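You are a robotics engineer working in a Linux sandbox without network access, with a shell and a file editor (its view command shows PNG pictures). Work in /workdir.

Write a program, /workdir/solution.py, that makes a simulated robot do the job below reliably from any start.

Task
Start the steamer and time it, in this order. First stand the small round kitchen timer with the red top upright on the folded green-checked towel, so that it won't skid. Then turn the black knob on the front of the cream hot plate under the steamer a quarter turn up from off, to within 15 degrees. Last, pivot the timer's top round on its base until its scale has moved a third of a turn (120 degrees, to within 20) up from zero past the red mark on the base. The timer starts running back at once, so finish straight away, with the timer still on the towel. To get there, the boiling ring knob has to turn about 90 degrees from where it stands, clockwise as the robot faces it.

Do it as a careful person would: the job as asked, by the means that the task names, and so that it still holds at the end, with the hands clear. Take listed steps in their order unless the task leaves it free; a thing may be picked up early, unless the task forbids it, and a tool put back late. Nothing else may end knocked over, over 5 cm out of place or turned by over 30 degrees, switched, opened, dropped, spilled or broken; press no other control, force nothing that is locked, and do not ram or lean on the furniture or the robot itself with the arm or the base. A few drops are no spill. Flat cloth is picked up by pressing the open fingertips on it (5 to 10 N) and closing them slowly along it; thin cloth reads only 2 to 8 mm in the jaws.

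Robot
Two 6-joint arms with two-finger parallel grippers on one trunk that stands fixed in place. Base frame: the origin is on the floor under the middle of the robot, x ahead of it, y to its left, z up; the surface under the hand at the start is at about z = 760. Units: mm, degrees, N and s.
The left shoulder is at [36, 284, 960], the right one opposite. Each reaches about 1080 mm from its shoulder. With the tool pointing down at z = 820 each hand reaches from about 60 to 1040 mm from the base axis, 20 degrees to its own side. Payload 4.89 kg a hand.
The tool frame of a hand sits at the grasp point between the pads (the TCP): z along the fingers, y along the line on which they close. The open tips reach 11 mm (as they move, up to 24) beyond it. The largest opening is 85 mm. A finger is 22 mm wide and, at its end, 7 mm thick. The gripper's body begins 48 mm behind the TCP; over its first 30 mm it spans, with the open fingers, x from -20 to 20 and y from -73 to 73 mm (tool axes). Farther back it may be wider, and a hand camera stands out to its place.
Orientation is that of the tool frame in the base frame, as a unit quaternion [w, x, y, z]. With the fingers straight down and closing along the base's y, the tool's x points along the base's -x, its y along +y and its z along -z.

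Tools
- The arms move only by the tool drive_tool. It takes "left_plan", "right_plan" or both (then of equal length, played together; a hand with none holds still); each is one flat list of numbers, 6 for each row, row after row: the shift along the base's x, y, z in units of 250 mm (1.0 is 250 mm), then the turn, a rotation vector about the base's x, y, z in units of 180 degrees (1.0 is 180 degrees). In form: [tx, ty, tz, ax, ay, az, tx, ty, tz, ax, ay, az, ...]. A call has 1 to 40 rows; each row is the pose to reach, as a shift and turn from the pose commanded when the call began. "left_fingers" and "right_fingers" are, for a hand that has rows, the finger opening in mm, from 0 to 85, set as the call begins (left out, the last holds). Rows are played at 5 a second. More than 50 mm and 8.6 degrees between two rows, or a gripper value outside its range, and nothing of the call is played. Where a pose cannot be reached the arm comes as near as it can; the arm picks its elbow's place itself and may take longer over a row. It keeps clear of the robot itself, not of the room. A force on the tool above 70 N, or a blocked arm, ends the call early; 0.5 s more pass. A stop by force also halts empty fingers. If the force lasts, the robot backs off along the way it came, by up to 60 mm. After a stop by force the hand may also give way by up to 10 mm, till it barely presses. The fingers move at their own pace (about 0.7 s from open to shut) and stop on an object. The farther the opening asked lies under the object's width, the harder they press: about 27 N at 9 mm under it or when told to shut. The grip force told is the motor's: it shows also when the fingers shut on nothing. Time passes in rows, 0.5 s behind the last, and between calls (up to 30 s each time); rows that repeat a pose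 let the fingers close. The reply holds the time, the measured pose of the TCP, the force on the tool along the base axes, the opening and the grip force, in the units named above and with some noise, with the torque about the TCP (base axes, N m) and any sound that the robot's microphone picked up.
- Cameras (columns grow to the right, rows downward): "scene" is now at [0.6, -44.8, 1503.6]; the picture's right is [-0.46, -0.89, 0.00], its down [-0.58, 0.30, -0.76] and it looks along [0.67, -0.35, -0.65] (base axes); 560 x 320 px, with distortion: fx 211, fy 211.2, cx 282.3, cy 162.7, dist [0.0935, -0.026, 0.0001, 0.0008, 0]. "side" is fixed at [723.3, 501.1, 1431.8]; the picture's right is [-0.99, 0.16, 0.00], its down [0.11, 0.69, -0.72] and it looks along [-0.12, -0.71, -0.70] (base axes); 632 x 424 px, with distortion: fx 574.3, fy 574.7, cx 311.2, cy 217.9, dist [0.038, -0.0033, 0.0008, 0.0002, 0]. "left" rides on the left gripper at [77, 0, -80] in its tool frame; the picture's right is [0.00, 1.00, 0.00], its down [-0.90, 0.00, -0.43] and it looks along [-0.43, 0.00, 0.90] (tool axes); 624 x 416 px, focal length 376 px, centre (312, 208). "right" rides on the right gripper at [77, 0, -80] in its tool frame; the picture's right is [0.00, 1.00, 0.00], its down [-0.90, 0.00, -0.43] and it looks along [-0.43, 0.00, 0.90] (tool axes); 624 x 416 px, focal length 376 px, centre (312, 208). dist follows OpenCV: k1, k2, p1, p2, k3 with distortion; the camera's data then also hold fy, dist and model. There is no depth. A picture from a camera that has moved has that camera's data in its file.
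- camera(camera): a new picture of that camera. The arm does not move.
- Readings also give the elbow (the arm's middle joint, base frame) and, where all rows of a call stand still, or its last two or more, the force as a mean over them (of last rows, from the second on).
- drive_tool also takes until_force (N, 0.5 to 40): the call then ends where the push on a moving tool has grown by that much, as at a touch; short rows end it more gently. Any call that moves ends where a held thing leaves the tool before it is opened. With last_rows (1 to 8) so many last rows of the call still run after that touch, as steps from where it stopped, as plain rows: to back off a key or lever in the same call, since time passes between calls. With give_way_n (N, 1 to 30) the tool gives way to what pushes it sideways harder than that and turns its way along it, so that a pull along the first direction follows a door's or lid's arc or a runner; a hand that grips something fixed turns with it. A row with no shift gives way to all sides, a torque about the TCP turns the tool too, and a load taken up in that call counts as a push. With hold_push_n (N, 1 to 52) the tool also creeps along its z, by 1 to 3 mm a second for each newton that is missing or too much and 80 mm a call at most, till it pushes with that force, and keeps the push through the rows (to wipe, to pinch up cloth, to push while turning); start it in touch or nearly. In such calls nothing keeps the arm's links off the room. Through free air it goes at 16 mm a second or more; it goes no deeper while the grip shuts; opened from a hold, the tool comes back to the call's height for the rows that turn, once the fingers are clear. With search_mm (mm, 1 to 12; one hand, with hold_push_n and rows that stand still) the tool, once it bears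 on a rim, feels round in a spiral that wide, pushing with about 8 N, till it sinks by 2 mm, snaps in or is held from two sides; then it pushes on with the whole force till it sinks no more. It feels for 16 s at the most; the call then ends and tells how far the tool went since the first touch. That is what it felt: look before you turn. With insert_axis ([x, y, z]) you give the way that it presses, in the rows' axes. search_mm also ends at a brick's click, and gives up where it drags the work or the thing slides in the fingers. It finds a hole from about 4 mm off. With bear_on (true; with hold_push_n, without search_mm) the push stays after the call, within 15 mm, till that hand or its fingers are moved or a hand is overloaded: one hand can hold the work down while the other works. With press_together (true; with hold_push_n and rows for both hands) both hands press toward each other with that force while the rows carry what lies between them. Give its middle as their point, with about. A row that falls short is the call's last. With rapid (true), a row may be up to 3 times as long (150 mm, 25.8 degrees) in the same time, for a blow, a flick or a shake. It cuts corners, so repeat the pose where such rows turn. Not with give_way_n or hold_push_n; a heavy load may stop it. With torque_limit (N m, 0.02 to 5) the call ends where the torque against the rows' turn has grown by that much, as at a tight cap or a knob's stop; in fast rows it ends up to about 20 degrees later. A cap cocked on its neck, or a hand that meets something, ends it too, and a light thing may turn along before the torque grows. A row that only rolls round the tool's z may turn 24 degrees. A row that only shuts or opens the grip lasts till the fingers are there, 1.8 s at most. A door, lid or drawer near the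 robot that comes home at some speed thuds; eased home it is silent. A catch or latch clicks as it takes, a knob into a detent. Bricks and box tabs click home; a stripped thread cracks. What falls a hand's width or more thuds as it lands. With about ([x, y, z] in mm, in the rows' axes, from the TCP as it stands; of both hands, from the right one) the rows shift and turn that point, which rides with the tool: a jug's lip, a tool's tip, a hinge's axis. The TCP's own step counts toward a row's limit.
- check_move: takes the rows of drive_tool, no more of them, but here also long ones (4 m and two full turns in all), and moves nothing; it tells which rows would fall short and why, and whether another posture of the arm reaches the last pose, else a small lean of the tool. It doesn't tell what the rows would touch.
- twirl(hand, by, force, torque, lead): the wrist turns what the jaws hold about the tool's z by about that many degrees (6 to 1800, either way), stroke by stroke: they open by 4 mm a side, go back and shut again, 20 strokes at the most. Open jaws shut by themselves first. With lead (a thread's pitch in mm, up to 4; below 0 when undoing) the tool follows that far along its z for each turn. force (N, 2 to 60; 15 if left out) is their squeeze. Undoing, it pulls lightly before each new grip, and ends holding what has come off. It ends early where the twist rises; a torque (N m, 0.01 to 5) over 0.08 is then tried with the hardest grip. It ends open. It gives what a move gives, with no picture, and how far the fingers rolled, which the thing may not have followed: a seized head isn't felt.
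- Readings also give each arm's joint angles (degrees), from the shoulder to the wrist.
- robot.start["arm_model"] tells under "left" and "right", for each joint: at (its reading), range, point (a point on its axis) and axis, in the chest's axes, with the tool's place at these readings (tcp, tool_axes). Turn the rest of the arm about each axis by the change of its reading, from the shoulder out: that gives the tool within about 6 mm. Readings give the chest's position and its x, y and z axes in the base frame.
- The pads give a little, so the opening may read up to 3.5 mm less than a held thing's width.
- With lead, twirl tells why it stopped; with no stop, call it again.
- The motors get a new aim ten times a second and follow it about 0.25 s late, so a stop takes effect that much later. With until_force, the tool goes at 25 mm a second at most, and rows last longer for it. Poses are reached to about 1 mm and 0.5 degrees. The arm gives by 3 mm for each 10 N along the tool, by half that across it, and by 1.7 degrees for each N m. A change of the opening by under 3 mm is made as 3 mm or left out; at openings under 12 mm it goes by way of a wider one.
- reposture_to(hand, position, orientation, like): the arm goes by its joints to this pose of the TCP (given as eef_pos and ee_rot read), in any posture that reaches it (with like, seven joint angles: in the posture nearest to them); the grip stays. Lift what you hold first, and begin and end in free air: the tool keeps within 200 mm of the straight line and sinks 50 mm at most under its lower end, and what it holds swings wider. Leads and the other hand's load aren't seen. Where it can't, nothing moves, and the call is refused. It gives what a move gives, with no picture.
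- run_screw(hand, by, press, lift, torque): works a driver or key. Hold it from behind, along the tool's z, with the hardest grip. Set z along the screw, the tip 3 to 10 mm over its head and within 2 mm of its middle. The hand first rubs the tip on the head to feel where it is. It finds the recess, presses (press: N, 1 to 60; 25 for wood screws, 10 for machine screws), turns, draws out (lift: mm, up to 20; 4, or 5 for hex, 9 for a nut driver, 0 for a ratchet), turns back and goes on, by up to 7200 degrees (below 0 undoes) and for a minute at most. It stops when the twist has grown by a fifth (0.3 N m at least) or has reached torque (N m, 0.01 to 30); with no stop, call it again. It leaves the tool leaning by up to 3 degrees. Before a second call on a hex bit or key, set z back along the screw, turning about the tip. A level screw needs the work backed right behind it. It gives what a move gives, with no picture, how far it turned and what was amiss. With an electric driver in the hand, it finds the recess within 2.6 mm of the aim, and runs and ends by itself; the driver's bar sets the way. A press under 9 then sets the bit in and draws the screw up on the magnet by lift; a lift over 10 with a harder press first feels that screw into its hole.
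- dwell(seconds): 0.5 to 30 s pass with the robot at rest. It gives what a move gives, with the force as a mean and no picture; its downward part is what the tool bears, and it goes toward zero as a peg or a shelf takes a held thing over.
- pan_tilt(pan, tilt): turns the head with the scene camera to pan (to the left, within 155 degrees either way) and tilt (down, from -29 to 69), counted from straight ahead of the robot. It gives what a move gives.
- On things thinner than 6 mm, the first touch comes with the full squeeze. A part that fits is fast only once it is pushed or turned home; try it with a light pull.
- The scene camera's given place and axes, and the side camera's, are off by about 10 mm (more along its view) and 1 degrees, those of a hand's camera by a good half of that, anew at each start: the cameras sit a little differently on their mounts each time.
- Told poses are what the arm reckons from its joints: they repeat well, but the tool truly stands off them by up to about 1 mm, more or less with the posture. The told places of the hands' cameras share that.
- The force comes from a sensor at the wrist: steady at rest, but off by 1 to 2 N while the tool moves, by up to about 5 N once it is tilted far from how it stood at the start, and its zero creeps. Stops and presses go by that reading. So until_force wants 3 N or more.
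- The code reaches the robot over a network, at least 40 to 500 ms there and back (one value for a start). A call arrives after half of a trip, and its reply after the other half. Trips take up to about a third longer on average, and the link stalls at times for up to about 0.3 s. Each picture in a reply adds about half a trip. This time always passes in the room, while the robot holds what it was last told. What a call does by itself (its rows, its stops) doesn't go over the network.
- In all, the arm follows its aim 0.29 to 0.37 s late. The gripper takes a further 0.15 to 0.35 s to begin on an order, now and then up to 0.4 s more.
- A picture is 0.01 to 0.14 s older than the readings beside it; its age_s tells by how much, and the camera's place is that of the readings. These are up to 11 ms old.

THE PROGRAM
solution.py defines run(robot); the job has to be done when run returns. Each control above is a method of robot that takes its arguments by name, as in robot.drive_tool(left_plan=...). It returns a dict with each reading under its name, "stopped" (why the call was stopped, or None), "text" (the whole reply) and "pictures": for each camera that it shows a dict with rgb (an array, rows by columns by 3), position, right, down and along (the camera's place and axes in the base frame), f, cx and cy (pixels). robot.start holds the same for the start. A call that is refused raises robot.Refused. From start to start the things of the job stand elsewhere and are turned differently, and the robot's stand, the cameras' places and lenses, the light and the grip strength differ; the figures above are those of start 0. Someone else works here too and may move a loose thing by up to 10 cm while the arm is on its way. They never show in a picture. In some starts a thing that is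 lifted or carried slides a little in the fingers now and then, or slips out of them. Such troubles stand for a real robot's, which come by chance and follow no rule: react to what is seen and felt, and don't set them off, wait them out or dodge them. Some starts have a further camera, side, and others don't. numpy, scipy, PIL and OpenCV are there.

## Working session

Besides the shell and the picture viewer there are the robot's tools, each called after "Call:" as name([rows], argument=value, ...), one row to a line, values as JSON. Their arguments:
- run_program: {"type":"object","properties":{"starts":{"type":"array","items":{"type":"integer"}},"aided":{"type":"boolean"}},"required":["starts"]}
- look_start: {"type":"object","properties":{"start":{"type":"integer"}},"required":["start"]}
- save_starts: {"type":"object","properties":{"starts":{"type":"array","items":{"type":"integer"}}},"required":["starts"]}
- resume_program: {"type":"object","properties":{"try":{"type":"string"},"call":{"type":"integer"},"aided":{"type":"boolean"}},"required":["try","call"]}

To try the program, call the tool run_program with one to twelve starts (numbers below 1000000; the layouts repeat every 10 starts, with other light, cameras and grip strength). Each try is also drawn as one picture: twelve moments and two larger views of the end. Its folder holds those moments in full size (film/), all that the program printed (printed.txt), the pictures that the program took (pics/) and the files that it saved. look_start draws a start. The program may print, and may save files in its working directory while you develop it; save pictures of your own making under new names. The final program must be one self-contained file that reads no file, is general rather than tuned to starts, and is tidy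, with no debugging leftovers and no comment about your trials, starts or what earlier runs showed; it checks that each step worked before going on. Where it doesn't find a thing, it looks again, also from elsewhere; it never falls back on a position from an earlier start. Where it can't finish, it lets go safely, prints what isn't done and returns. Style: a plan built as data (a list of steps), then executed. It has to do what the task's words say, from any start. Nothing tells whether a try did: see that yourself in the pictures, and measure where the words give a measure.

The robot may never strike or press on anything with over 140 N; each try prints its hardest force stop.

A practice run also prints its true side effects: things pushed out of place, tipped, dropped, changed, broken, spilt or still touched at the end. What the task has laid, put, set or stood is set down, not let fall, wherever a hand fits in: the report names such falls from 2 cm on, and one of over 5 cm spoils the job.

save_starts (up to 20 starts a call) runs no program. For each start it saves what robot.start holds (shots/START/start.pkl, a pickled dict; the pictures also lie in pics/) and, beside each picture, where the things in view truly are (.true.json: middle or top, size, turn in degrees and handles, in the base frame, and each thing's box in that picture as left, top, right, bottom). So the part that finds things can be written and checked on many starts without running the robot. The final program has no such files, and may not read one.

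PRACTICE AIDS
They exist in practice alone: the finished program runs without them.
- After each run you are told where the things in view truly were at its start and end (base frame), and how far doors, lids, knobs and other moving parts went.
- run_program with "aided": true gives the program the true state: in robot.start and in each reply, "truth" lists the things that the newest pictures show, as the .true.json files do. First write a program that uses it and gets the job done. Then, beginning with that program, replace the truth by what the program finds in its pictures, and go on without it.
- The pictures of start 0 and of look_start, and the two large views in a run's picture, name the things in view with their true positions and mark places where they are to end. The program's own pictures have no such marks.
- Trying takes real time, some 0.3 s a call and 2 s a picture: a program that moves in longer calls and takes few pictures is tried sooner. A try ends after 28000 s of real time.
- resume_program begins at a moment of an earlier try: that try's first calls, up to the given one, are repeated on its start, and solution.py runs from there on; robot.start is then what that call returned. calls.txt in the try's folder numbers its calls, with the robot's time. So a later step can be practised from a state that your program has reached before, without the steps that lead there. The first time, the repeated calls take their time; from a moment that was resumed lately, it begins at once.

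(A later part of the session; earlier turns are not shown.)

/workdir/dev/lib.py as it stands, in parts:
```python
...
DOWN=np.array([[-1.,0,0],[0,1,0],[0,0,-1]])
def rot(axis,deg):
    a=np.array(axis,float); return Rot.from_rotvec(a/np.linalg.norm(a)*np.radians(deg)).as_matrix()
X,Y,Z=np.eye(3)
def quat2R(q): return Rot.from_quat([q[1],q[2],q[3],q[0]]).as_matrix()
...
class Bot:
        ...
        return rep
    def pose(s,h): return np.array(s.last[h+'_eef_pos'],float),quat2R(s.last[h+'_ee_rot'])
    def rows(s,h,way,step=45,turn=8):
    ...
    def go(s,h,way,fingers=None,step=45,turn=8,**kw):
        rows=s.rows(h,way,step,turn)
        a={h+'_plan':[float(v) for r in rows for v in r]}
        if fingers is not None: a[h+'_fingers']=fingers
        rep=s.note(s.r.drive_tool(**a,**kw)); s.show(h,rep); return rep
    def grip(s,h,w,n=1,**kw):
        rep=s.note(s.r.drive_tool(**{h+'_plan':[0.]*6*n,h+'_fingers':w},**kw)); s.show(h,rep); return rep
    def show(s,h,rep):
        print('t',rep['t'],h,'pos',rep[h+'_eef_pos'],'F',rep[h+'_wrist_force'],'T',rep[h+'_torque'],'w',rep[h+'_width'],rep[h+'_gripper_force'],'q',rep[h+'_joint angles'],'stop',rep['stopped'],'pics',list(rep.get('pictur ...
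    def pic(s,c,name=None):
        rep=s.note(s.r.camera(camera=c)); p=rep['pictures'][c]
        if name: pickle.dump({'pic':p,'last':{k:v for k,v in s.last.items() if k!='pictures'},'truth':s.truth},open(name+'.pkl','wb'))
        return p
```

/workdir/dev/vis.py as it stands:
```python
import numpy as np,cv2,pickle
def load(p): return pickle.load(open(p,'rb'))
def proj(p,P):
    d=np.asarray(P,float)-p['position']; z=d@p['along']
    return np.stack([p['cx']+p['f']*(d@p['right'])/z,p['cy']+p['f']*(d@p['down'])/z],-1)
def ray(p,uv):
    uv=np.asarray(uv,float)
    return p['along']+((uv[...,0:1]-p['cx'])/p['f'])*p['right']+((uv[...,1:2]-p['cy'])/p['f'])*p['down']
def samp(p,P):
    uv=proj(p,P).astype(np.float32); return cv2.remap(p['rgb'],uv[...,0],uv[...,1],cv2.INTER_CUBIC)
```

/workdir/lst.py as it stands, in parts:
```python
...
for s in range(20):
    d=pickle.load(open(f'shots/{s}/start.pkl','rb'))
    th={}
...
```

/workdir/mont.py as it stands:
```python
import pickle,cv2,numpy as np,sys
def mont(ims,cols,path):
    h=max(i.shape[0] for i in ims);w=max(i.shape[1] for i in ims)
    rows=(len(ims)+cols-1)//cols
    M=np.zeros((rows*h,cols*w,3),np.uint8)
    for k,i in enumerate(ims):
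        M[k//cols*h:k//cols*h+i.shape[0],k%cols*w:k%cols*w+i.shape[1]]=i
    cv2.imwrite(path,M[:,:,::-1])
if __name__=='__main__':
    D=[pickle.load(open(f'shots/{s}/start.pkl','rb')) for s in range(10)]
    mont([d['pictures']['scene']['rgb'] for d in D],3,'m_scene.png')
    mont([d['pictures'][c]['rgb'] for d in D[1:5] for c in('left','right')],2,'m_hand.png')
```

View /workdir/m.png

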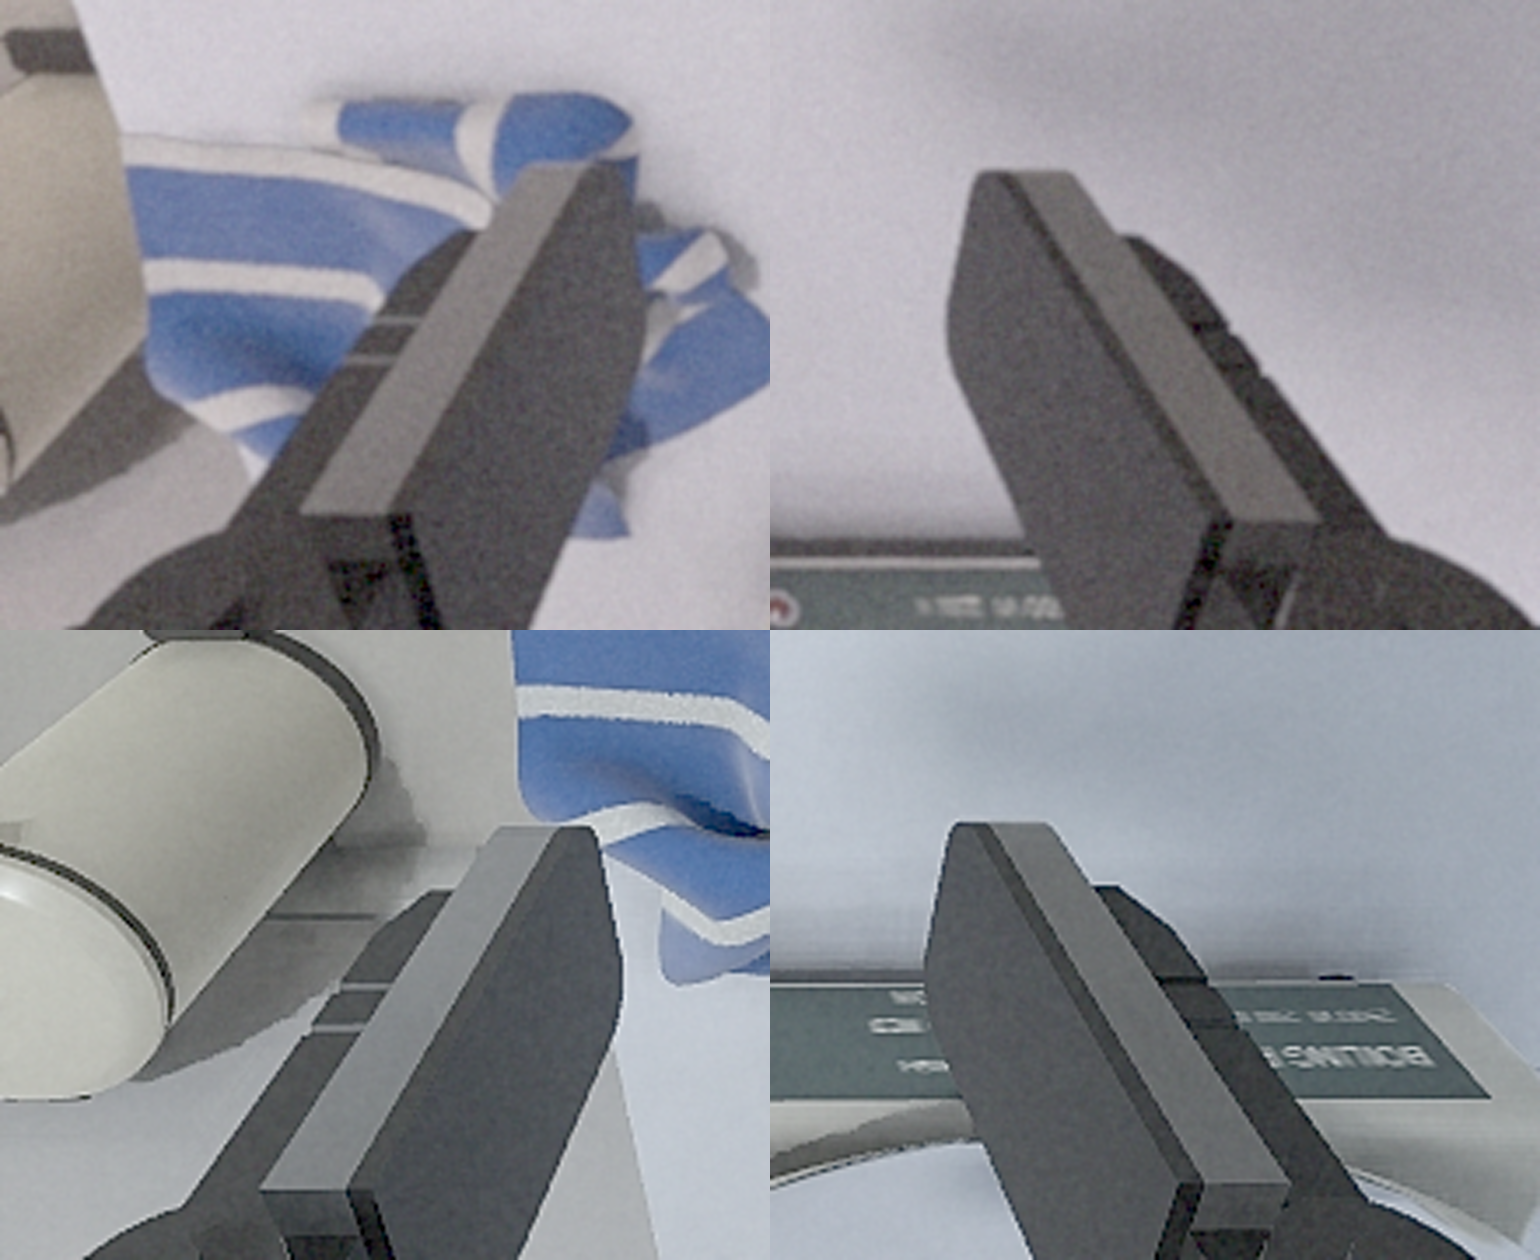

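```bash
cd /workdir; cat > dev/cal.py <<'E'
import numpy as np,cv2
from scipy.spatial.transform import Rotation as Rot
from scipy.optimize import least_squares
from scipy.ndimage import map_coordinates
MP=dict(zt=11.0,th=7.0,top=0.7,gap=0.0,hw=11.0)
def edges(width,m=MP):
    h=width/2+m['gap']; zt=m['zt']; hw=m['hw']; P=[];N=[];G=[]
    for s in(-1,1):
        for g,(a,b,out,n) in enumerate((
            ((-8,h,zt),(8,h,zt),(0,-1,0),10),
            ((-hw,h,zt-4),(-hw,h,zt-26),(0,-1,0),14),
            ((hw-.5,h+1.5,zt-m['top']),(hw-.5,h+6,zt-m['top']),(0,0,1),8),
            ((hw,h+m['th'],zt-2.5),(hw,h+m['th'],zt-8),(0,1,0),5))):
            a=np.array(a)*[1,s,1];b=np.array(b)*[1,s,1]
            for t in np.linspace(0,1,n): P.append(a+(b-a)*t); N.append((b-a,np.array(out)*[1,s,1])); G.append(g)
    N=np.array(N,float)
    return np.array(P),N[:,0],N[:,1],np.array(G)
def mount(p,pos,R):
    A=np.array([p['right'],p['down'],p['along']]).T
    return R.T@(p['position']-pos),R.T@A
C0=np.array([77.,0,-80]); 
def project(P,c,A,p):
    q=(P-c)@A
    return q[...,:2]/q[...,2:]*p['f']+[p['cx'],p['cy']]
def fit(gray,p,c0,A0,width,m=MP,full=False):
    P,T,O,G=edges(width,m)
    L=np.log(cv2.GaussianBlur(gray.astype(np.float32),(0,0),1.5)+8)
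    uv=project(P,c0,A0,p); t=project(P+T*.01,c0,A0,p)-uv; n=t[:,::-1]*[1,-1]; n/=np.linalg.norm(n,axis=1)[:,None]
    n*=np.sign(((project(P+O*.1,c0,A0,p)-uv)*n).sum(1))[:,None]
    g=np.arange(-18,18.1,1.0); grid=np.stack(np.meshgrid(g,g,g[::2],indexing='ij'),-1).reshape(-1,3)@A0.T
    uv=project(P[None],(c0+grid)[:,None],A0,p).astype(np.float32)
    def S(uv): return cv2.remap(L,uv[...,0],uv[...,1],cv2.INTER_LINEAR,borderMode=cv2.BORDER_REPLICATE)
    nn=(n*4).astype(np.float32)
    sc=np.clip(S(uv+nn)-S(uv-nn),-.3,.7).mean(1)
    x=np.r_[grid[sc.argmax()],0,0,0]
    I=cv2.GaussianBlur(gray.astype(np.float32),(0,0),0.8)
    def cam(x): return c0+x[:3],A0@Rot.from_rotvec(np.radians(x[3:])).as_matrix()
    for rng in(6,3,2.5):
        uv=project(P,*cam(x),p); d=np.arange(-rng-.5,rng+.51,.25)
        q=uv[:,None]+n[:,None]*d[:,None]
        pr=map_coordinates(I,[q[...,1],q[...,0]],order=3,mode='nearest'); gr=pr[:,4:]-pr[:,:-4]
        w=np.clip(gr-0.6*gr.max(1,keepdims=True),0,None)+1e-9
        e=uv+n*((w*d[2:-2]).sum(1)/w.sum(1))[:,None]; ok=gr.max(1)>6
        f=lambda x:np.r_[(((project(P,*cam(x),p)-e)*n).sum(1))[ok]/.5,x[:3]/6,x[3:]/.6]
        x=least_squares(f,x,loss='soft_l1').x
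    r=((project(P,*cam(x),p)-e)*n).sum(1)
    if full: return x,cam(x),r,ok,G,e,n
    return x,cam(x),sc.max(),np.mean(ok&(abs(r)<1))
E
cat > t.py <<'E'
import sys; sys.path.insert(0,'dev')
from vis import *; from mont import mont; from cal import *; from lib import quat2R
np.set_printoptions(precision=2,suppress=True,linewidth=150)
ims=[];RR=[];XX=[]
for s in range(20):
  d=load(f'shots/{s}/start.pkl')
  for h in('left','right'):
    p=d['pictures'][h]; c0,A0=mount(p,np.array(d[h+'_eef_pos']),quat2R(d[h+'_ee_rot']))
    gray=p['rgb'].max(2)
    x,(c,A),r,ok,G,e,n=fit(gray,p,c0,A0,d[h+'_width'],full=True)
    print(s,h,c0,x,np.mean(ok&(abs(r)<1)).round(2),np.array([np.median(r[G==g]) for g in range(4)]))
    XX.append(x)
    im=p['rgb'].copy()
    for u in project(edges(d[h+'_width'])[0],c,A,p): cv2.circle(im,tuple(np.round(u).astype(int)),1,(0,255,0),-1)
    ims.append(im[220:,80:560])
print(A0);print(np.mean(XX,0),np.std(XX,0))
mont(ims[:12],3,'m.png')
E
python3 t.py
```

```text
0 left [ 76.7   0.1 -79.8] [-2.59  1.81 -4.57  3.25 -0.33  0.11] 0.73 [-1.18  0.55  0.56 -0.33]
0 right [ 77.2   0.4 -79.8] [3.52 0.33 1.19 0.75 0.48 0.2 ] 0.47 [-1.03  1.32  0.56 -0.42]
1 left [ 77.16  -0.19 -79.65] [-2.28  4.29  1.53  1.18 -1.47 -0.22] 0.55 [-1.19  0.97  0.51 -0.32]
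1 right [ 76.6    0.29 -80.  ] [-5.84 -2.08 11.71  0.15 -0.06  0.72] 0.32 [-1.69  1.21  0.71 -0.54]
2 left [ 76.64  -0.2  -79.65] [ 4.17  1.05 -4.63  2.4   0.25 -0.27] 0.58 [-1.11  0.86  0.72 -0.25]
2 right [ 77.2    0.45 -80.1 ] [-1.36 -0.99 -2.22  2.71  0.24  0.14] 0.69 [-1.12  0.65  0.59 -0.46]
3 left [ 77.1   0.2 -79.5] [ -2.64  -7.03 -13.38   2.95  -0.38   0.05] 0.85 [-0.77  0.67  0.49 -0.14]
3 right [ 77.   -0.1 -79.8] [-9.1  -3.83 -8.41  2.83 -0.06 -0.2 ] 0.68 [-0.76  0.55  0.54 -0.15]
4 left [ 76.7   0.3 -79.5] [ -2.62  -2.78 -13.45   3.03   0.26  -0.08] 0.84 [-0.72  0.69  0.46 -0.16]
4 right [ 77.2  -0.5 -80.1] [-4.52 -0.74 -4.35  3.61 -0.47 -0.19] 0.61 [-1.11  0.46  0.59 -0.32]
5 left [ 77.16   0.3  -79.55] [-2.32 -1.25 -1.73  2.73 -0.51 -0.34] 0.62 [-1.15  0.8   0.55 -0.26]
5 right [ 76.9  -0.9 -80. ] [ 3.   -3.36  4.75  0.47 -0.21 -0.06] 0.53 [-0.92  1.36  0.5  -0.18]
6 left [ 77.7   0.  -79.4] [-8.43  2.76  5.26 -1.06 -2.23  0.1 ] 0.66 [-0.63  0.64  0.34 -0.74]
6 right [ 76.8  -0.5 -80. ] [-2.65  0.61  1.9   1.91 -0.22  0.08] 0.64 [-1.13  0.94  0.6  -0.24]
7 left [ 76.9  -0.1 -79.9] [-0.66  1.45 -9.55  1.11 -0.66  1.29] 0.65 [-0.58  0.61  0.5  -0.33]
7 right [ 76.94   0.28 -80.36] [-3.13  0.5   5.53 -0.53 -0.56  1.89] 0.54 [ 0.14 -0.03 -1.    0.03]
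8 left [ 77.2  -0.1 -79.5] [ 8.66  4.55 12.43 -2.1   0.26  0.07] 0.53 [-0.89  0.52  0.36 -0.67]
8 right [ 76.5   0.4 -79.9] [ 0.01 -1.72 -9.07  3.15 -0.32  0.23] 0.84 [-0.83  0.67  0.53 -0.27]
9 left [ 76.94   0.   -79.65] [ 6.56 10.99 -8.87 -0.17 -0.31  0.75] 0.59 [-0.66  0.1   0.44 -0.76]
9 right [ 77.2   0.6 -80. ] [-6.28 -2.65 -1.19  3.21  0.77 -0.49] 0.72 [-0.94  0.43  0.65 -0.79]
10 left [ 76.74  -0.34 -79.75] [-9.09 -4.07 -3.91  3.3  -0.49  0.43] 0.72 [-0.97  0.68  0.5  -0.26]
10 right [ 77.24  -0.12 -80.25] [ 1.31  3.53  6.17  0.33 -0.4   0.01] 0.49 [-1.31  0.35  0.34 -1.11]
11 left [ 76.7  -0.1 -79.7] [  1.49 -12.69  -0.63   0.55   1.51  -0.61] 0.68 [-0.99  0.87  0.52 -0.23]
11 right [ 76.9  -0.3 -79.9] [-2.78 -0.59 -4.27  2.67 -0.62 -0.3 ] 0.54 [-0.75  0.9   0.61 -1.24]
12 left [ 77.     0.05 -79.7 ] [-0.38 -3.33 -1.98  3.3  -0.04  0.36] 0.58 [-0.62  0.76  0.47  0.  ]
12 right [ 76.8  -0.7 -79.9] [-5.12  0.49 11.38  0.32  1.77 -1.29] 0.49 [-0.86  0.35  0.54 -0.34]
13 left [ 76.9   0.6 -79.6] [ 2.86 -0.76 -5.52  2.38  0.08 -0.99] 0.57 [-0.82  0.59  0.66  0.15]
13 right [ 76.3   0.1 -80.4] [-4.75  1.74 -0.69  3.34  0.34 -0.55] 0.51 [-1.14  1.07  0.86 -0.47]
14 left [ 76.7    0.31 -79.6 ] [-2.28 -1.33  2.62  1.85 -0.62 -0.21] 0.55 [-1.02  1.11  0.44 -0.26]
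14 right [ 77.14  -0.45 -80.15] [-0.72  2.96 -8.45  3.01  0.23  0.55] 0.81 [-0.8   0.54  0.52 -0.44]
15 left [ 76.74  -0.15 -79.55] [-0.79  1.63 -3.76  1.9  -0.62  0.31] 0.68 [-0.65  0.3   0.68 -0.1 ]
15 right [ 77.3   0.3 -80.2] [ 1.09  0.3  10.45 -0.28 -0.12 -0.5 ] 0.51 [-0.98  1.72  0.49 -0.46]
16 left [ 77.1   0.1 -79.9] [ 2.32  3.58  1.6   0.22 -0.31  0.33] 0.65 [-0.9   1.01  0.57 -0.22]
16 right [ 76.8    0.35 -80.1 ] [-3.9   2.77 -6.2   1.95  0.15 -0.56] 0.78 [-0.99  0.66  0.59 -0.28]
17 left [ 76.54   0.05 -79.65] [-0.64 -2.33 -6.46  2.44 -0.26  0.22] 0.58 [-1.03  0.69  0.61 -0.29]
17 right [ 76.96  -0.09 -80.15] [-4.18 -0.35  2.26  2.75 -0.05 -0.8 ] 0.61 [-1.07  0.71  0.62 -0.35]
18 left [ 76.8   -0.45 -79.7 ] [-7.59  4.98  5.57  1.25  0.89 -0.87] 0.73 [-0.79  0.36  0.53  0.19]
18 right [ 77.34   0.24 -80.26] [-2.37 -0.42  2.61  1.69 -0.33 -0.3 ] 0.54 [-0.83  1.31  0.51 -0.94]
19 left [ 76.4  -0.5 -78.1] [  1.2    1.15 -18.98   3.93   0.59  -0.69] 0.62 [-0.69  0.54  0.52 -0.05]
19 right [ 76.8   0.4 -80.2] [  2.11  -0.96 -12.82   3.24  -0.12  -0.45] 0.68 [-0.7   0.37  0.31 -0.17]
[[ 0.   -0.9  -0.43]
 [ 1.    0.    0.  ]
 [-0.   -0.43  0.9 ]]
[-1.52 -0.04 -1.7   1.79 -0.1  -0.05] [3.97 3.7  7.26 1.46 0.68 0.59]
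```

View /workdir/m.png

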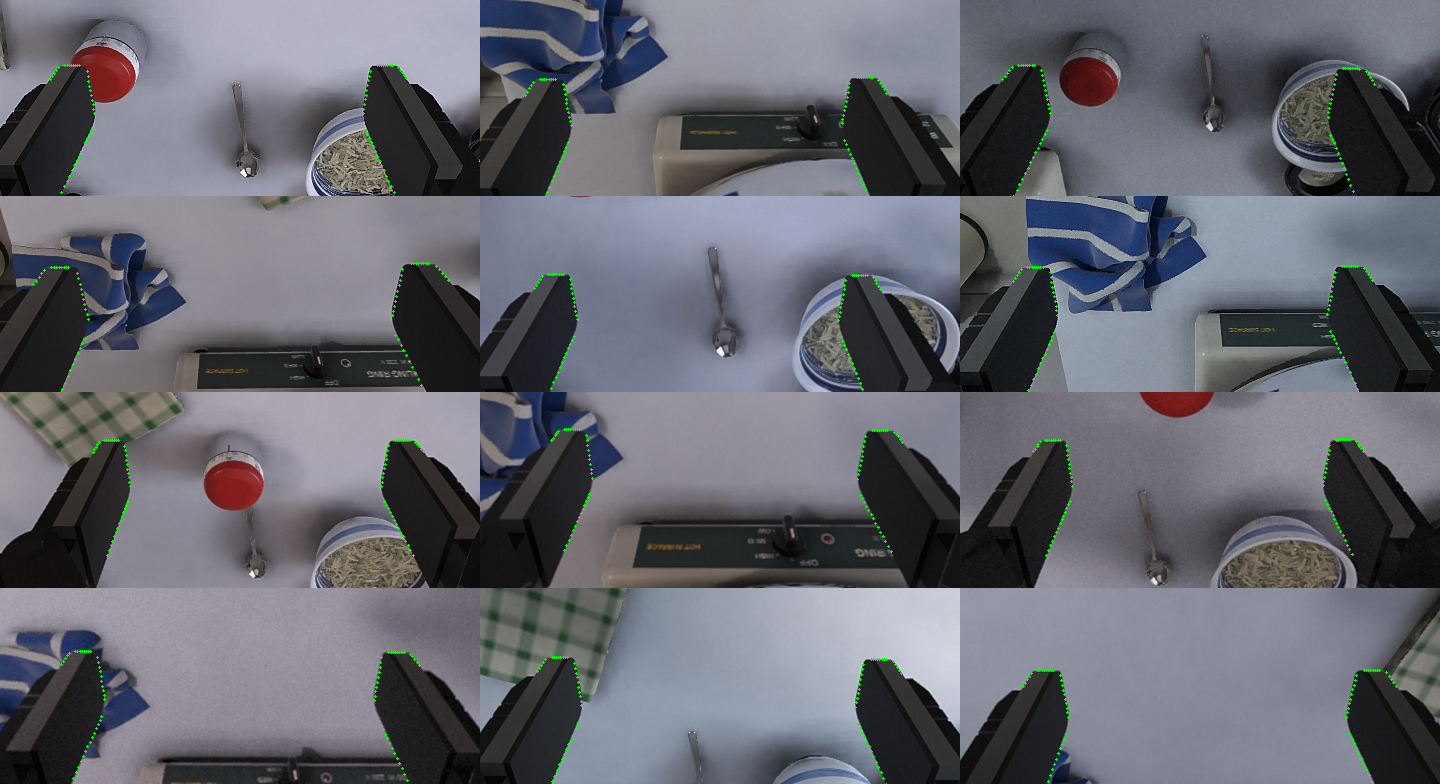

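```bash
cd /workdir; cat > dev/e2.py <<'E'
def run(robot):
    b=Bot(robot); b.show=lambda *a:None
    K=np.array(b.truth['boiling ring knob']['pivot']); T=np.array(b.truth['kitchen timer']['centre']); W=np.array(b.truth['folded tea towel']['centre'])
    park={'left':(np.array([560,380,1000.]),DOWN),'right':(np.array([560,-420,1000.]),DOWN)}
    for h in park: b.go(h,[park[h]])
    for h in park:
        for k,(yaw,pitch,roll,d) in enumerate([(0,0,0,170),(70,0,0,120),(-70,0,0,120),(0,-25,0,130),(0,20,0,130),(0,0,25,130),(0,0,-25,130),(30,0,0,260)]):
            R=rot(Z,yaw)@rot(X,roll)@rot(Y,pitch)@DOWN
            b.go(h,[(W-R[:,2]*d+R[:,0]*(d*.3+15),R)]); b.grip(h,85,2); b.pic(h,f'{h}_w{k}')
        if h=='left':
            for k,(yaw,pitch,d) in enumerate([(0,0,130),(0,0,85),(-50,-20,90),(40,-35,90)]):
                R=rot(Z,yaw)@rot(Y,pitch)@DOWN
                b.go(h,[(b.pose(h)[0]*[1,1,0]+[0,0,930],b.pose(h)[1]),(T-R[:,2]*d,R)]); b.grip(h,85,2); b.pic(h,f'{h}_t{k}')
            b.go(h,[(b.pose(h)[0]+[0,0,80],DOWN)])
        else:
            for k,(yaw,pitch,off) in enumerate([(0,-40,[-130,0,130]),(0,-40,[-60,0,50]),(35,-40,[-55,-45,45]),(-25,-40,[-55,35,45])]):
                R=rot(Z,yaw)@rot(Y,pitch)@DOWN
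                b.go(h,[(K+off,R)]); b.grip(h,85,2); b.pic(h,f'{h}_k{k}')
            b.go(h,[(K+[-180,-100,180],R)])
        b.go(h,[park[h]])
E
cat dev/lib.py dev/e2.py > solution.py
```

```text
(no output)
```

Call:
run_program(starts=[3,4,6,9,13,14], aided=true)

```text
start 3: the program ran to its end; ended at 121 s after 78 calls; force stops 0; side effects: none; picture: runs/004_start3/film.png
truly, at the start (base frame, mm): kitchen timer middle [709.0, 191.0, 777.0], turned -81.0 degrees; folded tea towel middle [617.0, 33.0, 768.0], turned 121.0 degrees; boiling ring knob middle [920.0, -160.0, 805.0], turned to 0.0 degrees (shut 0.0, open 165.0); dial middle [709.0, 191.0, 808.0], turned to 0.0 degrees (shut 0.0, open 355.0); dish cloth middle [844.0, -429.0, 774.0], its own corners [[758.0, -464.0, 761.0], [858.0, -326.0, 762.0], [944.0, -397.0, 761.0], [768.0, -528.0, 762.0]], 33% lying open; cheese bowl middle [835.0, 348.0, 794.0], turned -50.0 degrees; teaspoon middle [835.0, 215.0, 767.0], turned 7.0 degrees; lower steamer tray middle [1110.0, -160.0, 1090.0], turned -90.0 degrees; steamer pot middle [1110.0, -160.0, 961.0], turned -90.0 degrees
truly, at the end (base frame, mm): kitchen timer middle [709.0, 191.0, 777.0], turned -81.0 degrees; folded tea towel middle [617.0, 33.0, 768.0], turned 121.0 degrees; boiling ring knob middle [920.0, -160.0, 805.0], turned to 0.0 degrees (shut 0.0, open 165.0); dial middle [709.0, 191.0, 808.0], turned to 0.0 degrees (shut 0.0, open 355.0); cheese bowl middle [835.0, 348.0, 794.0], turned -50.0 degrees; dish cloth middle [844.0, -429.0, 774.0], its own corners [[758.0, -464.0, 761.0], [858.0, -326.0, 762.0], [944.0, -397.0, 761.0], [768.0, -528.0, 762.0]], 33% lying open; teaspoon middle [835.0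, 215.0, 767.0], turned 7.0 degrees
truly, parts that move: boiling ring knob turns from 0 (shut) to 165 (open) degrees: 0 at the start, 0 to 0 on the way, 0 at the end; dial turns from 0 (shut) to 355 (open) degrees: 0 at the start, 0 to 0 on the way, 0 at the end

start 4: the program ran to its end; ended at 103 s after 78 calls; force stops 0; side effects: none; picture: runs/004_start4/film.png
truly, at the start (base frame, mm): kitchen timer middle [614.0, 247.0, 777.0], turned -103.0 degrees; folded tea towel middle [598.0, -47.0, 768.0], turned -1.0 degrees; boiling ring knob middle [920.0, -160.0, 805.0], turned to 0.0 degrees (shut 0.0, open 165.0); dial middle [614.0, 247.0, 808.0], turned to 0.0 degrees (shut 0.0, open 355.0); cheese bowl middle [835.0, 348.0, 794.0], turned -50.0 degrees; teaspoon middle [835.0, 215.0, 767.0], turned 7.0 degrees; dish cloth middle [844.0, -429.0, 774.0], its own corners [[758.0, -464.0, 761.0], [858.0, -326.0, 762.0], [944.0, -397.0, 761.0], [768.0, -528.0, 762.0]], 33% lying open
truly, at the end (base frame, mm): kitchen timer middle [614.0, 247.0, 777.0], turned -103.0 degrees; folded tea towel middle [598.0, -47.0, 768.0], turned -1.0 degrees; boiling ring knob middle [920.0, -160.0, 805.0], turned to 0.0 degrees (shut 0.0, open 165.0); dial middle [614.0, 247.0, 808.0], turned to 0.0 degrees (shut 0.0, open 355.0); cheese bowl middle [835.0, 348.0, 794.0], turned -50.0 degrees; dish cloth middle [844.0, -429.0, 774.0], its own corners [[758.0, -464.0, 761.0], [858.0, -326.0, 762.0], [944.0, -397.0, 761.0], [768.0, -528.0, 762.0]], 33% lying open; teaspoon middle [835.0, 215.0, 767.0], turned 7.0 degrees
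truly, parts that move: boiling ring knob turns from 0 (shut) to 165 (open) degrees: 0 at the start, 0 to 0 on the way, 0 at the end; dial turns from 0 (shut) to 355 (open) degrees: 0 at the start, 0 to 0 on the way, 0 at the end

start 6: the program ran to its end; ended at 108 s after 78 calls; force stops 0; side effects: none; picture: runs/004_start6/film.png
truly, at the start (base frame, mm): kitchen timer middle [701.0, 159.0, 777.0], turned 45.0 degrees; folded tea towel middle [651.0, -56.0, 768.0], turned 13.0 degrees; boiling ring knob middle [970.0, -160.0, 805.0], turned to 0.0 degrees (shut 0.0, open 165.0); dial middle [701.0, 159.0, 808.0], turned to 0.0 degrees (shut 0.0, open 355.0); cheese bowl middle [885.0, 348.0, 794.0], turned -50.0 degrees; teaspoon middle [885.0, 215.0, 767.0], turned 7.0 degrees; dish cloth middle [894.0, -430.0, 774.0], its own corners [[808.0, -464.0, 761.0], [908.0, -326.0, 762.0], [994.0, -397.0, 761.0], [818.0, -528.0, 762.0]], 33% lying open; part-topped muffin tin middle [940.0, 598.0, 776.0], turned 127.0 degrees; fully topped muffin tin middle [1052.0, 448.0, 776.0], turned 127.0 degrees
truly, at the end (base frame, mm): kitchen timer middle [701.0, 159.0, 777.0], turned 45.0 degrees; folded tea towel middle [651.0, -56.0, 768.0], turned 13.0 degrees; boiling ring knob middle [970.0, -160.0, 805.0], turned to 0.0 degrees (shut 0.0, open 165.0); dial middle [701.0, 159.0, 808.0], turned to 0.0 degrees (shut 0.0, open 355.0); cheese bowl middle [885.0, 348.0, 794.0], turned -50.0 degrees; dish cloth middle [894.0, -430.0, 774.0], its own corners [[808.0, -464.0, 761.0], [908.0, -326.0, 762.0], [994.0, -397.0, 761.0], [818.0, -528.0, 762.0]], 33% lying open; teaspoon middle [885.0, 215.0, 767.0], turned 7.0 degrees
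truly, parts that move: boiling ring knob turns from 0 (shut) to 165 (open) degrees: 0 at the start, 0 to 0 on the way, 0 at the end; dial turns from 0 (shut) to 355 (open) degrees: 0 at the start, 0 to 0 on the way, 0 at the end

start 9: the program ran to its end; ended at 141 s after 78 calls; force stops 0; side effects: none; picture: runs/004_start9/film.png
truly, at the start (base frame, mm): kitchen timer middle [625.0, 199.0, 777.0], turned 129.0 degrees; folded tea towel middle [579.0, -50.0, 768.0], turned 103.0 degrees; boiling ring knob middle [870.0, -160.0, 805.0], turned to 0.0 degrees (shut 0.0, open 165.0); dial middle [625.0, 199.0, 808.0], turned to 0.0 degrees (shut 0.0, open 355.0); dish cloth middle [794.0, -429.0, 774.0], its own corners [[708.0, -464.0, 761.0], [808.0, -326.0, 762.0], [894.0, -397.0, 761.0], [718.0, -528.0, 762.0]], 33% lying open; cheese bowl middle [785.0, 348.0, 794.0], turned -50.0 degrees; teaspoon middle [785.0, 215.0, 767.0], turned 7.0 degrees
truly, at the end (base frame, mm): kitchen timer middle [625.0, 199.0, 777.0], turned 129.0 degrees; folded tea towel middle [579.0, -50.0, 768.0], turned 103.0 degrees; boiling ring knob middle [870.0, -160.0, 805.0], turned to 0.0 degrees (shut 0.0, open 165.0); dial middle [625.0, 199.0, 808.0], turned to 0.0 degrees (shut 0.0, open 355.0); cheese bowl middle [785.0, 348.0, 794.0], turned -50.0 degrees; dish cloth middle [794.0, -429.0, 774.0], its own corners [[708.0, -464.0, 761.0], [808.0, -326.0, 762.0], [894.0, -397.0, 761.0], [718.0, -528.0, 762.0]], 33% lying open; teaspoon middle [785.0, 215.0, 767.0], turned 7.0 degrees; part-topped muffin tin middle [840.0, 598.0, 776.0], turned 127.0 degrees
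truly, parts that move: boiling ring knob turns from 0 (shut) to 165 (open) degrees: 0 at the start, 0 to 0 on the way, 0 at the end; dial turns from 0 (shut) to 355 (open) degrees: 0 at the start, 0 to 0 on the way, 0 at the end

start 13: the program ran to its end; ended at 142 s after 78 calls; force stops 0; side effects: none; picture: runs/004_start13/film.png
truly, at the start (base frame, mm): kitchen timer middle [709.0, 191.0, 777.0], turned -81.0 degrees; folded tea towel middle [617.0, 33.0, 768.0], turned 121.0 degrees; boiling ring knob middle [920.0, -160.0, 805.0], turned to 0.0 degrees (shut 0.0, open 165.0); dial middle [709.0, 191.0, 808.0], turned to 0.0 degrees (shut 0.0, open 355.0); cheese bowl middle [835.0, 348.0, 794.0], turned -50.0 degrees; dish cloth middle [844.0, -429.0, 774.0], its own corners [[758.0, -464.0, 761.0], [858.0, -326.0, 762.0], [944.0, -397.0, 761.0], [768.0, -528.0, 762.0]], 33% lying open; teaspoon middle [835.0, 215.0, 767.0], turned 7.0 degrees; fully topped muffin tin middle [1002.0, 448.0, 776.0], turned 127.0 degrees; part-topped muffin tin middle [890.0, 598.0, 776.0], turned 127.0 degrees
truly, at the end (base frame, mm): kitchen timer middle [709.0, 191.0, 777.0], turned -81.0 degrees; folded tea towel middle [617.0, 33.0, 768.0], turned 121.0 degrees; boiling ring knob middle [920.0, -160.0, 805.0], turned to 0.0 degrees (shut 0.0, open 165.0); dial middle [709.0, 191.0, 808.0], turned to 0.0 degrees (shut 0.0, open 355.0); cheese bowl middle [835.0, 348.0, 794.0], turned -50.0 degrees; dish cloth middle [844.0, -429.0, 774.0], its own corners [[758.0, -464.0, 761.0], [858.0, -326.0, 762.0], [944.0, -397.0, 761.0], [768.0, -528.0, 762.0]], 33% lying open; teaspoon middle [835.0, 215.0, 767.0], turned 7.0 degrees
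truly, parts that move: boiling ring knob turns from 0 (shut) to 165 (open) degrees: 0 at the start, 0 to 0 on the way, 0 at the end; dial turns from 0 (shut) to 355 (open) degrees: 0 at the start, 0 to 0 on the way, 0 at the end

start 14: the program ran to its end; ended at 103 s after 78 calls; force stops 0; side effects: none; picture: runs/004_start14/film.png
truly, at the start (base frame, mm): kitchen timer middle [614.0, 247.0, 777.0], turned -103.0 degrees; folded tea towel middle [598.0, -47.0, 768.0], turned -1.0 degrees; boiling ring knob middle [920.0, -160.0, 805.0], turned to 0.0 degrees (shut 0.0, open 165.0); dial middle [614.0, 247.0, 808.0], turned to 0.0 degrees (shut 0.0, open 355.0); cheese bowl middle [835.0, 348.0, 794.0], turned -50.0 degrees; teaspoon middle [835.0, 215.0, 767.0], turned 7.0 degrees
truly, at the end (base frame, mm): kitchen timer middle [614.0, 247.0, 777.0], turned -103.0 degrees; folded tea towel middle [598.0, -47.0, 768.0], turned -1.0 degrees; boiling ring knob middle [920.0, -160.0, 805.0], turned to 0.0 degrees (shut 0.0, open 165.0); dial middle [614.0, 247.0, 808.0], turned to 0.0 degrees (shut 0.0, open 355.0); cheese bowl middle [835.0, 348.0, 794.0], turned -50.0 degrees; dish cloth middle [844.0, -429.0, 774.0], its own corners [[758.0, -464.0, 761.0], [858.0, -326.0, 762.0], [944.0, -397.0, 761.0], [768.0, -528.0, 762.0]], 33% lying open; teaspoon middle [835.0, 215.0, 767.0], turned 7.0 degrees
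truly, parts that move: boiling ring knob turns from 0 (shut) to 165 (open) degrees: 0 at the start, 0 to 0 on the way, 0 at the end; dial turns from 0 (shut) to 355 (open) degrees: 0 at the start, 0 to 0 on the way, 0 at the end
```

```bash
cd /workdir; cat > dev/ba.py <<'E'
import sys; sys.path.insert(0,'dev'); sys.path.insert(0,'.')
from vis import *; from cal import *; from lib import quat2R
np.set_printoptions(precision=2,suppress=True,linewidth=150)
a=np.arctan2(0.4316,0.9021); A00=np.array([[0,-np.cos(a),-np.sin(a)],[1,0,0],[0,-np.sin(a),np.cos(a)]])
def corrected(p,x):
    A=np.array([p['right'],p['down'],p['along']]).T
    R=A@A00.T
    A2=A@Rot.from_rotvec(np.radians(x[3:6])).as_matrix()
    return dict(p,position=p['position']+R@x[:3],right=A2[:,0],down=A2[:,1],along=A2[:,2])
def tracks(ps,x,o,e1,e2,half,res):
    u,v=np.meshgrid(np.arange(-half[0],half[0],res),np.arange(-half[1],half[1],res))
    G=o+u[...,None]*e1+v[...,None]*e2
    W=[];
    for p in ps:
        g=cv2.cvtColor(samp(corrected(p,x),G),cv2.COLOR_RGB2GRAY).astype(np.float32); W.append(cv2.GaussianBlur(g,(0,0),1))
    pts=cv2.goodFeaturesToTrack(W[0],40,0.1,14,blockSize=9)[:,0].astype(int); obs=[];X=[]
    h=14;s=10
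    for (i,j) in pts:
        if min(i,j)<h+s or i>=u.shape[1]-h-s or j>=u.shape[0]-h-s: continue
        t=W[0][j-h:j+h+1,i-h:i+h+1]; oo=[]
        for k,w in enumerate(W):
            r=cv2.matchTemplate(w[j-h-s:j+h+s+1,i-h-s:i+h+s+1],t,cv2.TM_CCOEFF_NORMED)
            b,a_=np.unravel_index(r.argmax(),r.shape)
            if r.max()<.9 or min(a_,b)<1 or max(a_,b)>2*s-1: continue
            da=(r[b,a_-1]-r[b,a_+1])/(2*(r[b,a_-1]-2*r[b,a_]+r[b,a_+1])); db=(r[b-1,a_]-r[b+1,a_])/(2*(r[b-1,a_]-2*r[b,a_]+r[b+1,a_]))
            P=G[j,i]+e1*res*(a_+da-s)+e2*res*(b+db-s)
            oo.append((k,proj(corrected(ps[k],x),P)))
        if len(oo)>=3:
            obs+=[(len(X),k,uv) for k,uv in oo]; X.append(G[j,i])
    return np.array(X),obs
if __name__=='__main__':
  out={}
  for s in (3,4,6,9,13,14):
    for h in('left','right'):
        D=[load(f'runs/004_start{s}/{h}_w{k}.pkl') for k in range(8)]; ps=[d['pic'] for d in D]; tr=D[0]['truth']
        gray=np.percentile([p['rgb'].max(2) for p in ps],80,axis=0)
        x=fit(gray,ps[0],C0,A00,85.3)[0]; x0=x.copy()
        W=np.array(tr['folded tea towel']['centre']); W[2]=776
        for it in range(3):
            Xs,obs=tracks(ps,x,W,np.eye(3)[0],np.eye(3)[1],(72,72),.5)
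            I=np.array([o[0] for o in obs]);K=np.array([o[1] for o in obs]);UV=np.array([o[2] for o in obs])
            def f(v):
                P=v[6:].reshape(-1,3); r=np.zeros_like(UV)
                for k in range(8): r[K==k]=proj(corrected(ps[k],v),P[I[K==k]])-UV[K==k]
                return r.ravel()
            r=least_squares(f,np.r_[x,Xs.ravel()],loss='soft_l1',f_scale=.5); x=r.x[:6]
        print(s,h,x0,x,len(obs),np.median(abs(r.fun)).round(2),np.percentile(r.x[6:].reshape(-1,3)[:,2],[10,50,90]))
        out[s,h]=(x,gray)
  pickle.dump(out,open('ba.pkl','wb'))
E
python3 dev/ba.py
```

```text
3 left [ -2.71  -7.16 -13.12   2.99  -0.27   0.12] [  2.17  -7.54 -11.52   0.01  -0.15   0.09] 167 0.16 [767.25 768.77 770.69]
3 right [-9.69 -3.44 -8.73  3.29 -0.26  0.02] [-5.18 -3.91 -6.81 -0.03 -0.15 -0.22] 172 0.12 [767.56 769.14 770.66]
4 left [ -2.95  -2.72 -13.25   3.04   0.38   0.06] [  2.3   -4.26 -11.87  -0.1    0.8   -0.51] 147 0.1 [767.26 768.81 770.77]
4 right [-4.73 -2.05 -5.07  3.91 -0.11 -0.19] [-0.54 -2.48 -1.64  0.49  0.08 -0.35] 125 0.08 [767.55 769.05 770.81]
6 left [-12.86  -1.83   1.97   2.5   -0.19  -0.18] [-9.98 -1.6   3.19 -0.23 -0.24 -0.08] 140 0.1 [767.51 769.39 771.04]
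6 right [-2.58 -0.02  2.02  1.79 -0.12  0.05] [-0.36  0.67  2.47  0.02 -0.32  0.21] 160 0.1 [768.38 769.82 771.65]
9 left [-3.44  6.9  -8.05  3.61  0.27  0.64] [ 2.03  6.41 -5.72  0.24  0.27  0.23] 170 0.11 [767.98 769.33 771.42]
9 right [-5.54 -0.58 -0.75  2.83  0.15 -0.27] [-2.7  -0.84  2.28  0.16  0.25 -0.28] 155 0.15 [768.16 769.54 771.52]
13 left [ 3.44  0.33 -4.28  1.99 -0.21 -0.75] [ 5.07 -0.58  0.11 -0.29  0.04 -1.07] 134 0.11 [767.23 768.58 770.52]
13 right [-5.2   1.81 -1.19  3.4   0.27 -0.51] [25.87  2.45  3.69  0.47  0.34 -0.73] 111 0.19 [767.08 768.63 772.52]
14 left [-4.19 -2.27  1.71  2.94 -0.09 -0.3 ] [-0.86 -3.7   5.61  0.07  0.13 -0.44] 120 0.09 [767.3  769.12 770.89]
14 right [-0.36  1.91 -8.32  2.93  0.49  0.47] [ 3.25  1.36 -5.39  0.11  0.57  0.44] 110 0.09 [767.57 768.95 771.  ]
```

```bash
cd /workdir; cat > t.py <<'E'
import sys; sys.path.insert(0,'dev')
from ba import *
import cal
out=load('ba.pkl'); del out[13,'right']
p=dict(f=375.9,cx=312,cy=208)
E=[]
for k,(x,gray) in out.items():
    _,_,r,ok,G,e,n=fit(gray,p,C0,A00,85.3,full=True)
    E.append((C0+x[:3],A00@Rot.from_rotvec(np.radians(x[3:6])).as_matrix(),e,n,ok))
def model(v,h=42.65):
    zt,g1,g2,g3,top,th,hw=v; P=[]
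    for s in(-1,1):
        for a,b,n in (((-8,h+g1,zt),(8,h+g1,zt),10),((-hw,h+g2,zt-4),(-hw,h+g3,zt-26),14),((10.5,h+1.5,zt-top),(10.5,h+6,zt-top),8),((11,h+th,zt-2.5),(11,h+th,zt-8),5)):
            a=np.array(a)*[1,s,1];b=np.array(b)*[1,s,1]
            P+=[a+(b-a)*t for t in np.linspace(0,1,n)]
    return np.array(P)
def res(v): return np.array([((project(model(v),c,A,p)-e)*n).sum(1)*ok for c,A,e,n,ok in E])
r=least_squares(lambda v:np.r_[res(v).ravel(),(v-[11,0,0,0,.7,7,11])*[0,1,1,1,1,0,1]*1.0],[11,0,0,0,.7,7,11],loss='soft_l1')
print(r.x); R=res(r.x); print(R.mean(0)); print(np.array([[R[i][(G==g)&(np.arange(74)//37==s)].mean() for s in(0,1) for g in range(4)] for i in range(len(R))]))
E
python3 t.py
```

```text
[12.51  1.11 -0.41 -0.46  4.58  6.54  9.84]
[ 1.5   0.51 -0.07 -0.09 -0.06 -0.04 -0.03 -0.06 -0.04  0.03  0.12  0.17  0.15  0.2   0.18  0.22  0.2   0.24  0.27  0.26  0.28  0.32  0.04 -0.29
  0.27  0.36  0.56  0.27  0.24  0.25  0.26  0.26  0.06 -0.24 -0.26 -0.26 -0.27  0.65 -0.43 -1.06 -1.07 -1.08 -1.12 -1.15 -1.16 -1.19 -1.17 -0.32
 -0.3  -0.29 -0.27 -0.27 -0.25 -0.25 -0.21 -0.2  -0.22 -0.19 -0.26 -0.59 -0.44 -0.35 -0.27 -0.13 -0.39 -0.42 -0.42 -0.42 -0.43  0.57  0.27  0.28
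  0.25  0.29]
[[ 0.85  0.24  0.56 -0.56  1.13  1.19  0.65 -1.36]
 [ 1.21 -0.15  2.63  0.31  0.59  0.59  1.46 -0.15]
 [ 2.28  0.71  2.26 -1.09  0.83  1.16 -0.12 -1.26]
 [-0.79 -0.92  0.63  1.46 -0.23  0.25 -0.03  0.34]
 [ 0.28 -0.6   2.36  0.49  1.09  0.12  2.91 -0.15]
 [ 0.08 -0.15 -0.09 -0.51  1.1   0.55  0.59 -1.14]
 [ 2.28  2.11  0.82 -2.35 -0.54  0.33 -1.56 -0.45]
 [-1.65 -0.52 -0.82  0.68 -1.82 -0.97 -0.68  0.97]
 [-3.37 -1.89 -1.43  2.32 -4.44 -2.17 -3.12  2.54]
 [ 0.38  2.33 -3.32 -2.35 -5.47 -2.62 -3.76  2.61]
 [ 0.25  0.68 -0.21 -0.57 -1.9  -1.63 -0.24  1.69]]
```

```bash
cd /workdir; cat > t.py <<'E'
import sys; sys.path.insert(0,'dev')
from ba import *
import cal
out=load('ba.pkl'); del out[13,'right']
p=dict(f=375.9,cx=312,cy=208)
def model(v,h=42.65):
    zt,g1,g3,top,th,hw=v; P=[]
    for s in(-1,1):
        for a,b,n in (((-7,h+g1,zt),(7,h+g1,zt),10),((-hw,h+g1,zt-4),(-hw,h+g3,zt-26),14),((10.5,h+1.5,zt-top),(10.5,h+5.5,zt-top),8),((hw,h+th,zt-3.5),(hw,h+th,zt-8),5)):
            a=np.array(a)*[1,s,1];b=np.array(b)*[1,s,1]
            P+=[a+(b-a)*t for t in np.linspace(0,1,n)]
    return np.array(P)
v=np.array([9,-.3,-.3,1.5,7,11.]); e0=cal.edges
for it in range(3):
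    cal.edges=lambda w,m=None:(model(v),)+e0(w)[1:]
    E=[]
    for k,(x,gray) in out.items():
        xf,_,r,ok,G,e,n=fit(gray,p,C0,A00,85.3,full=True)
        E.append((x,e,n,ok))
        if it==2: print(k,xf,xf-x,np.mean(abs(r)<.5).round(2))
    def res(w):
        v=w[:6]; D=w[6:].reshape(-1,6)
        return np.array([((project(model(v),C0+x[:3]+d[:3],A00@Rot.from_rotvec(np.radians(x[3:]+d[3:])).as_matrix(),p)-e)*n).sum(1)*ok for (x,e,n,ok),d in zip(E,D)])
    r=least_squares(lambda w:np.r_[res(w).ravel()/.4,(w[6:].reshape(-1,6)/[.7,.7,.7,.15,.15,.15]).ravel()],np.r_[v,np.zeros(6*len(E))],loss='soft_l1')
    v=r.x[:6]; print(v)
R=res(r.x); print(R.mean(0)); print(R.std())
E
python3 t.py
```

```text
[ 9.47 -0.37 -0.4   1.71  7.33  9.97]
[10.91  0.31  0.28  3.15  6.35 11.33]
(3, 'left') [  1.19  -7.48 -11.13   0.33  -0.15   0.07] [-0.98  0.06  0.39  0.32 -0.   -0.02] 0.97
(3, 'right') [-5.92 -3.67 -6.9   0.58 -0.17  0.  ] [-0.74  0.24 -0.09  0.6  -0.02  0.22] 0.96
(4, 'left') [  1.2   -2.91 -11.04   0.23   0.45   0.02] [-1.09  1.35  0.83  0.33 -0.35  0.52] 0.97
(4, 'right') [-0.74 -2.26 -2.63  0.88 -0.03 -0.21] [-0.2   0.21 -0.99  0.39 -0.11  0.14] 0.95
(6, 'left') [-10.01  -2.06   3.15   0.14  -0.09  -0.2 ] [-0.03 -0.46 -0.03  0.36  0.15 -0.11] 0.97
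(6, 'right') [-0.51  0.09  2.87 -0.06 -0.17  0.06] [-0.15 -0.57  0.41 -0.08  0.16 -0.15] 0.95
(9, 'left') [ 0.59  7.34 -5.66  0.67  0.12  0.7 ] [-1.44  0.93  0.06  0.42 -0.15  0.46] 0.96
(9, 'right') [-2.23 -0.66  1.06  0.19  0.17 -0.3 ] [ 0.48  0.18 -1.21  0.03 -0.07 -0.02] 0.97
(13, 'left') [ 6.3   0.25 -2.71 -0.25 -0.19 -0.75] [ 1.22  0.84 -2.82  0.04 -0.23  0.32] 0.95
(14, 'left') [-0.88 -2.6   3.79  0.15  0.03 -0.34] [-0.03  1.1  -1.82  0.07 -0.1   0.1 ] 0.91
(14, 'right') [ 3.47  1.98 -6.11  0.16  0.48  0.48] [ 0.22  0.63 -0.72  0.05 -0.1   0.04] 0.97
[ 9.87 -0.19 -0.22  2.02  7.09 10.25]
[-0.01 -0.05 -0.02 -0.07 -0.05 -0.03 -0.07 -0.04 -0.03  0.22  0.04 -0.03 -0.01 -0.03 -0.02 -0.03  0.01 -0.02  0.02  0.04  0.04  0.03  0.06 -0.23
  0.1   0.29  0.03 -0.03 -0.02 -0.02 -0.02 -0.02  1.93  0.21 -0.24 -0.26 -0.26  0.03 -0.   -0.03  0.01 -0.01 -0.01 -0.01 -0.04 -0.04  0.28  0.09
 -0.03 -0.02 -0.03 -0.01 -0.02  0.01 -0.    0.02  0.03  0.01  0.02 -0.07 -0.43  0.06  0.21 -0.04 -0.08 -0.07 -0.08 -0.08 -0.08  1.85  0.22 -0.2
 -0.23 -0.24]
0.36599142575465243
```

```bash
cd /workdir; cat > t.py <<'E'
import sys; sys.path.insert(0,'dev')
from ba import *
from mont import mont
out=load('ba.pkl')
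s=3
D=[load(f'runs/004_start{s}/right_k{k}.pkl') for k in range(4)]; ps=[corrected(d['pic'],out[s,'right'][0]) for d in D]
P=np.array(D[0]['truth']['boiling ring knob']['pivot'])
u,v=np.meshgrid(np.arange(-25,25,.125),np.arange(-25,25,.125))
ims=[]
for dx in (0,-8,-24):
  for p in ps:
    im=samp(p,P+np.stack([dx+0*u,-u,-v],-1)); im=(255*(im/255.)**0.5).astype(np.uint8)
    for g in range(0,400,40): im[g,::4]=(255,255,0); im[::4,g]=(255,255,0)
    ims.append(im)
mont(ims,4,'m.png')
D=[load(f'runs/004_start{s}/left_t{k}.pkl') for k in range(4)]; ps=[corrected(d['pic'],out[s,'left'][0]) for d in D]
T=np.array(D[0]['truth']['kitchen timer']['centre']); ims=[]
for p in ps[1:]+[corrected(load('runs/003_start3/t3.pkl')['pic'],out[s,'left'][0])]:
    d=T-p['position']; d[2]=0; d/=np.linalg.norm(d); e=np.cross(d,[0,0,1])
    u,v=np.meshgrid(np.arange(-40,40,.2),np.arange(-10,80,.2))
    im=samp(p,T*[1,1,0]+u[...,None]*e+(830-v)[...,None]*[0,0,1])
    for g in range(0,400,50): im[::4,g]=(255,255,0)
    for g in range(0,450,50): im[g,::4]=(255,255,0)
    ims.append(im)
    a=np.arctan2(-d[1],-d[0])+u/31
    im=samp(p,T*[1,1,0]+np.stack([31.3*np.cos(a),31.3*np.sin(a),830-v],-1))
    for g in range(0,450,50): im[g,::4]=(255,255,0)
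    ims.append(im)
mont(ims[::2]+ims[1::2],4,'m2.png')
E
python3 t.py
```

```text
(no output)
```

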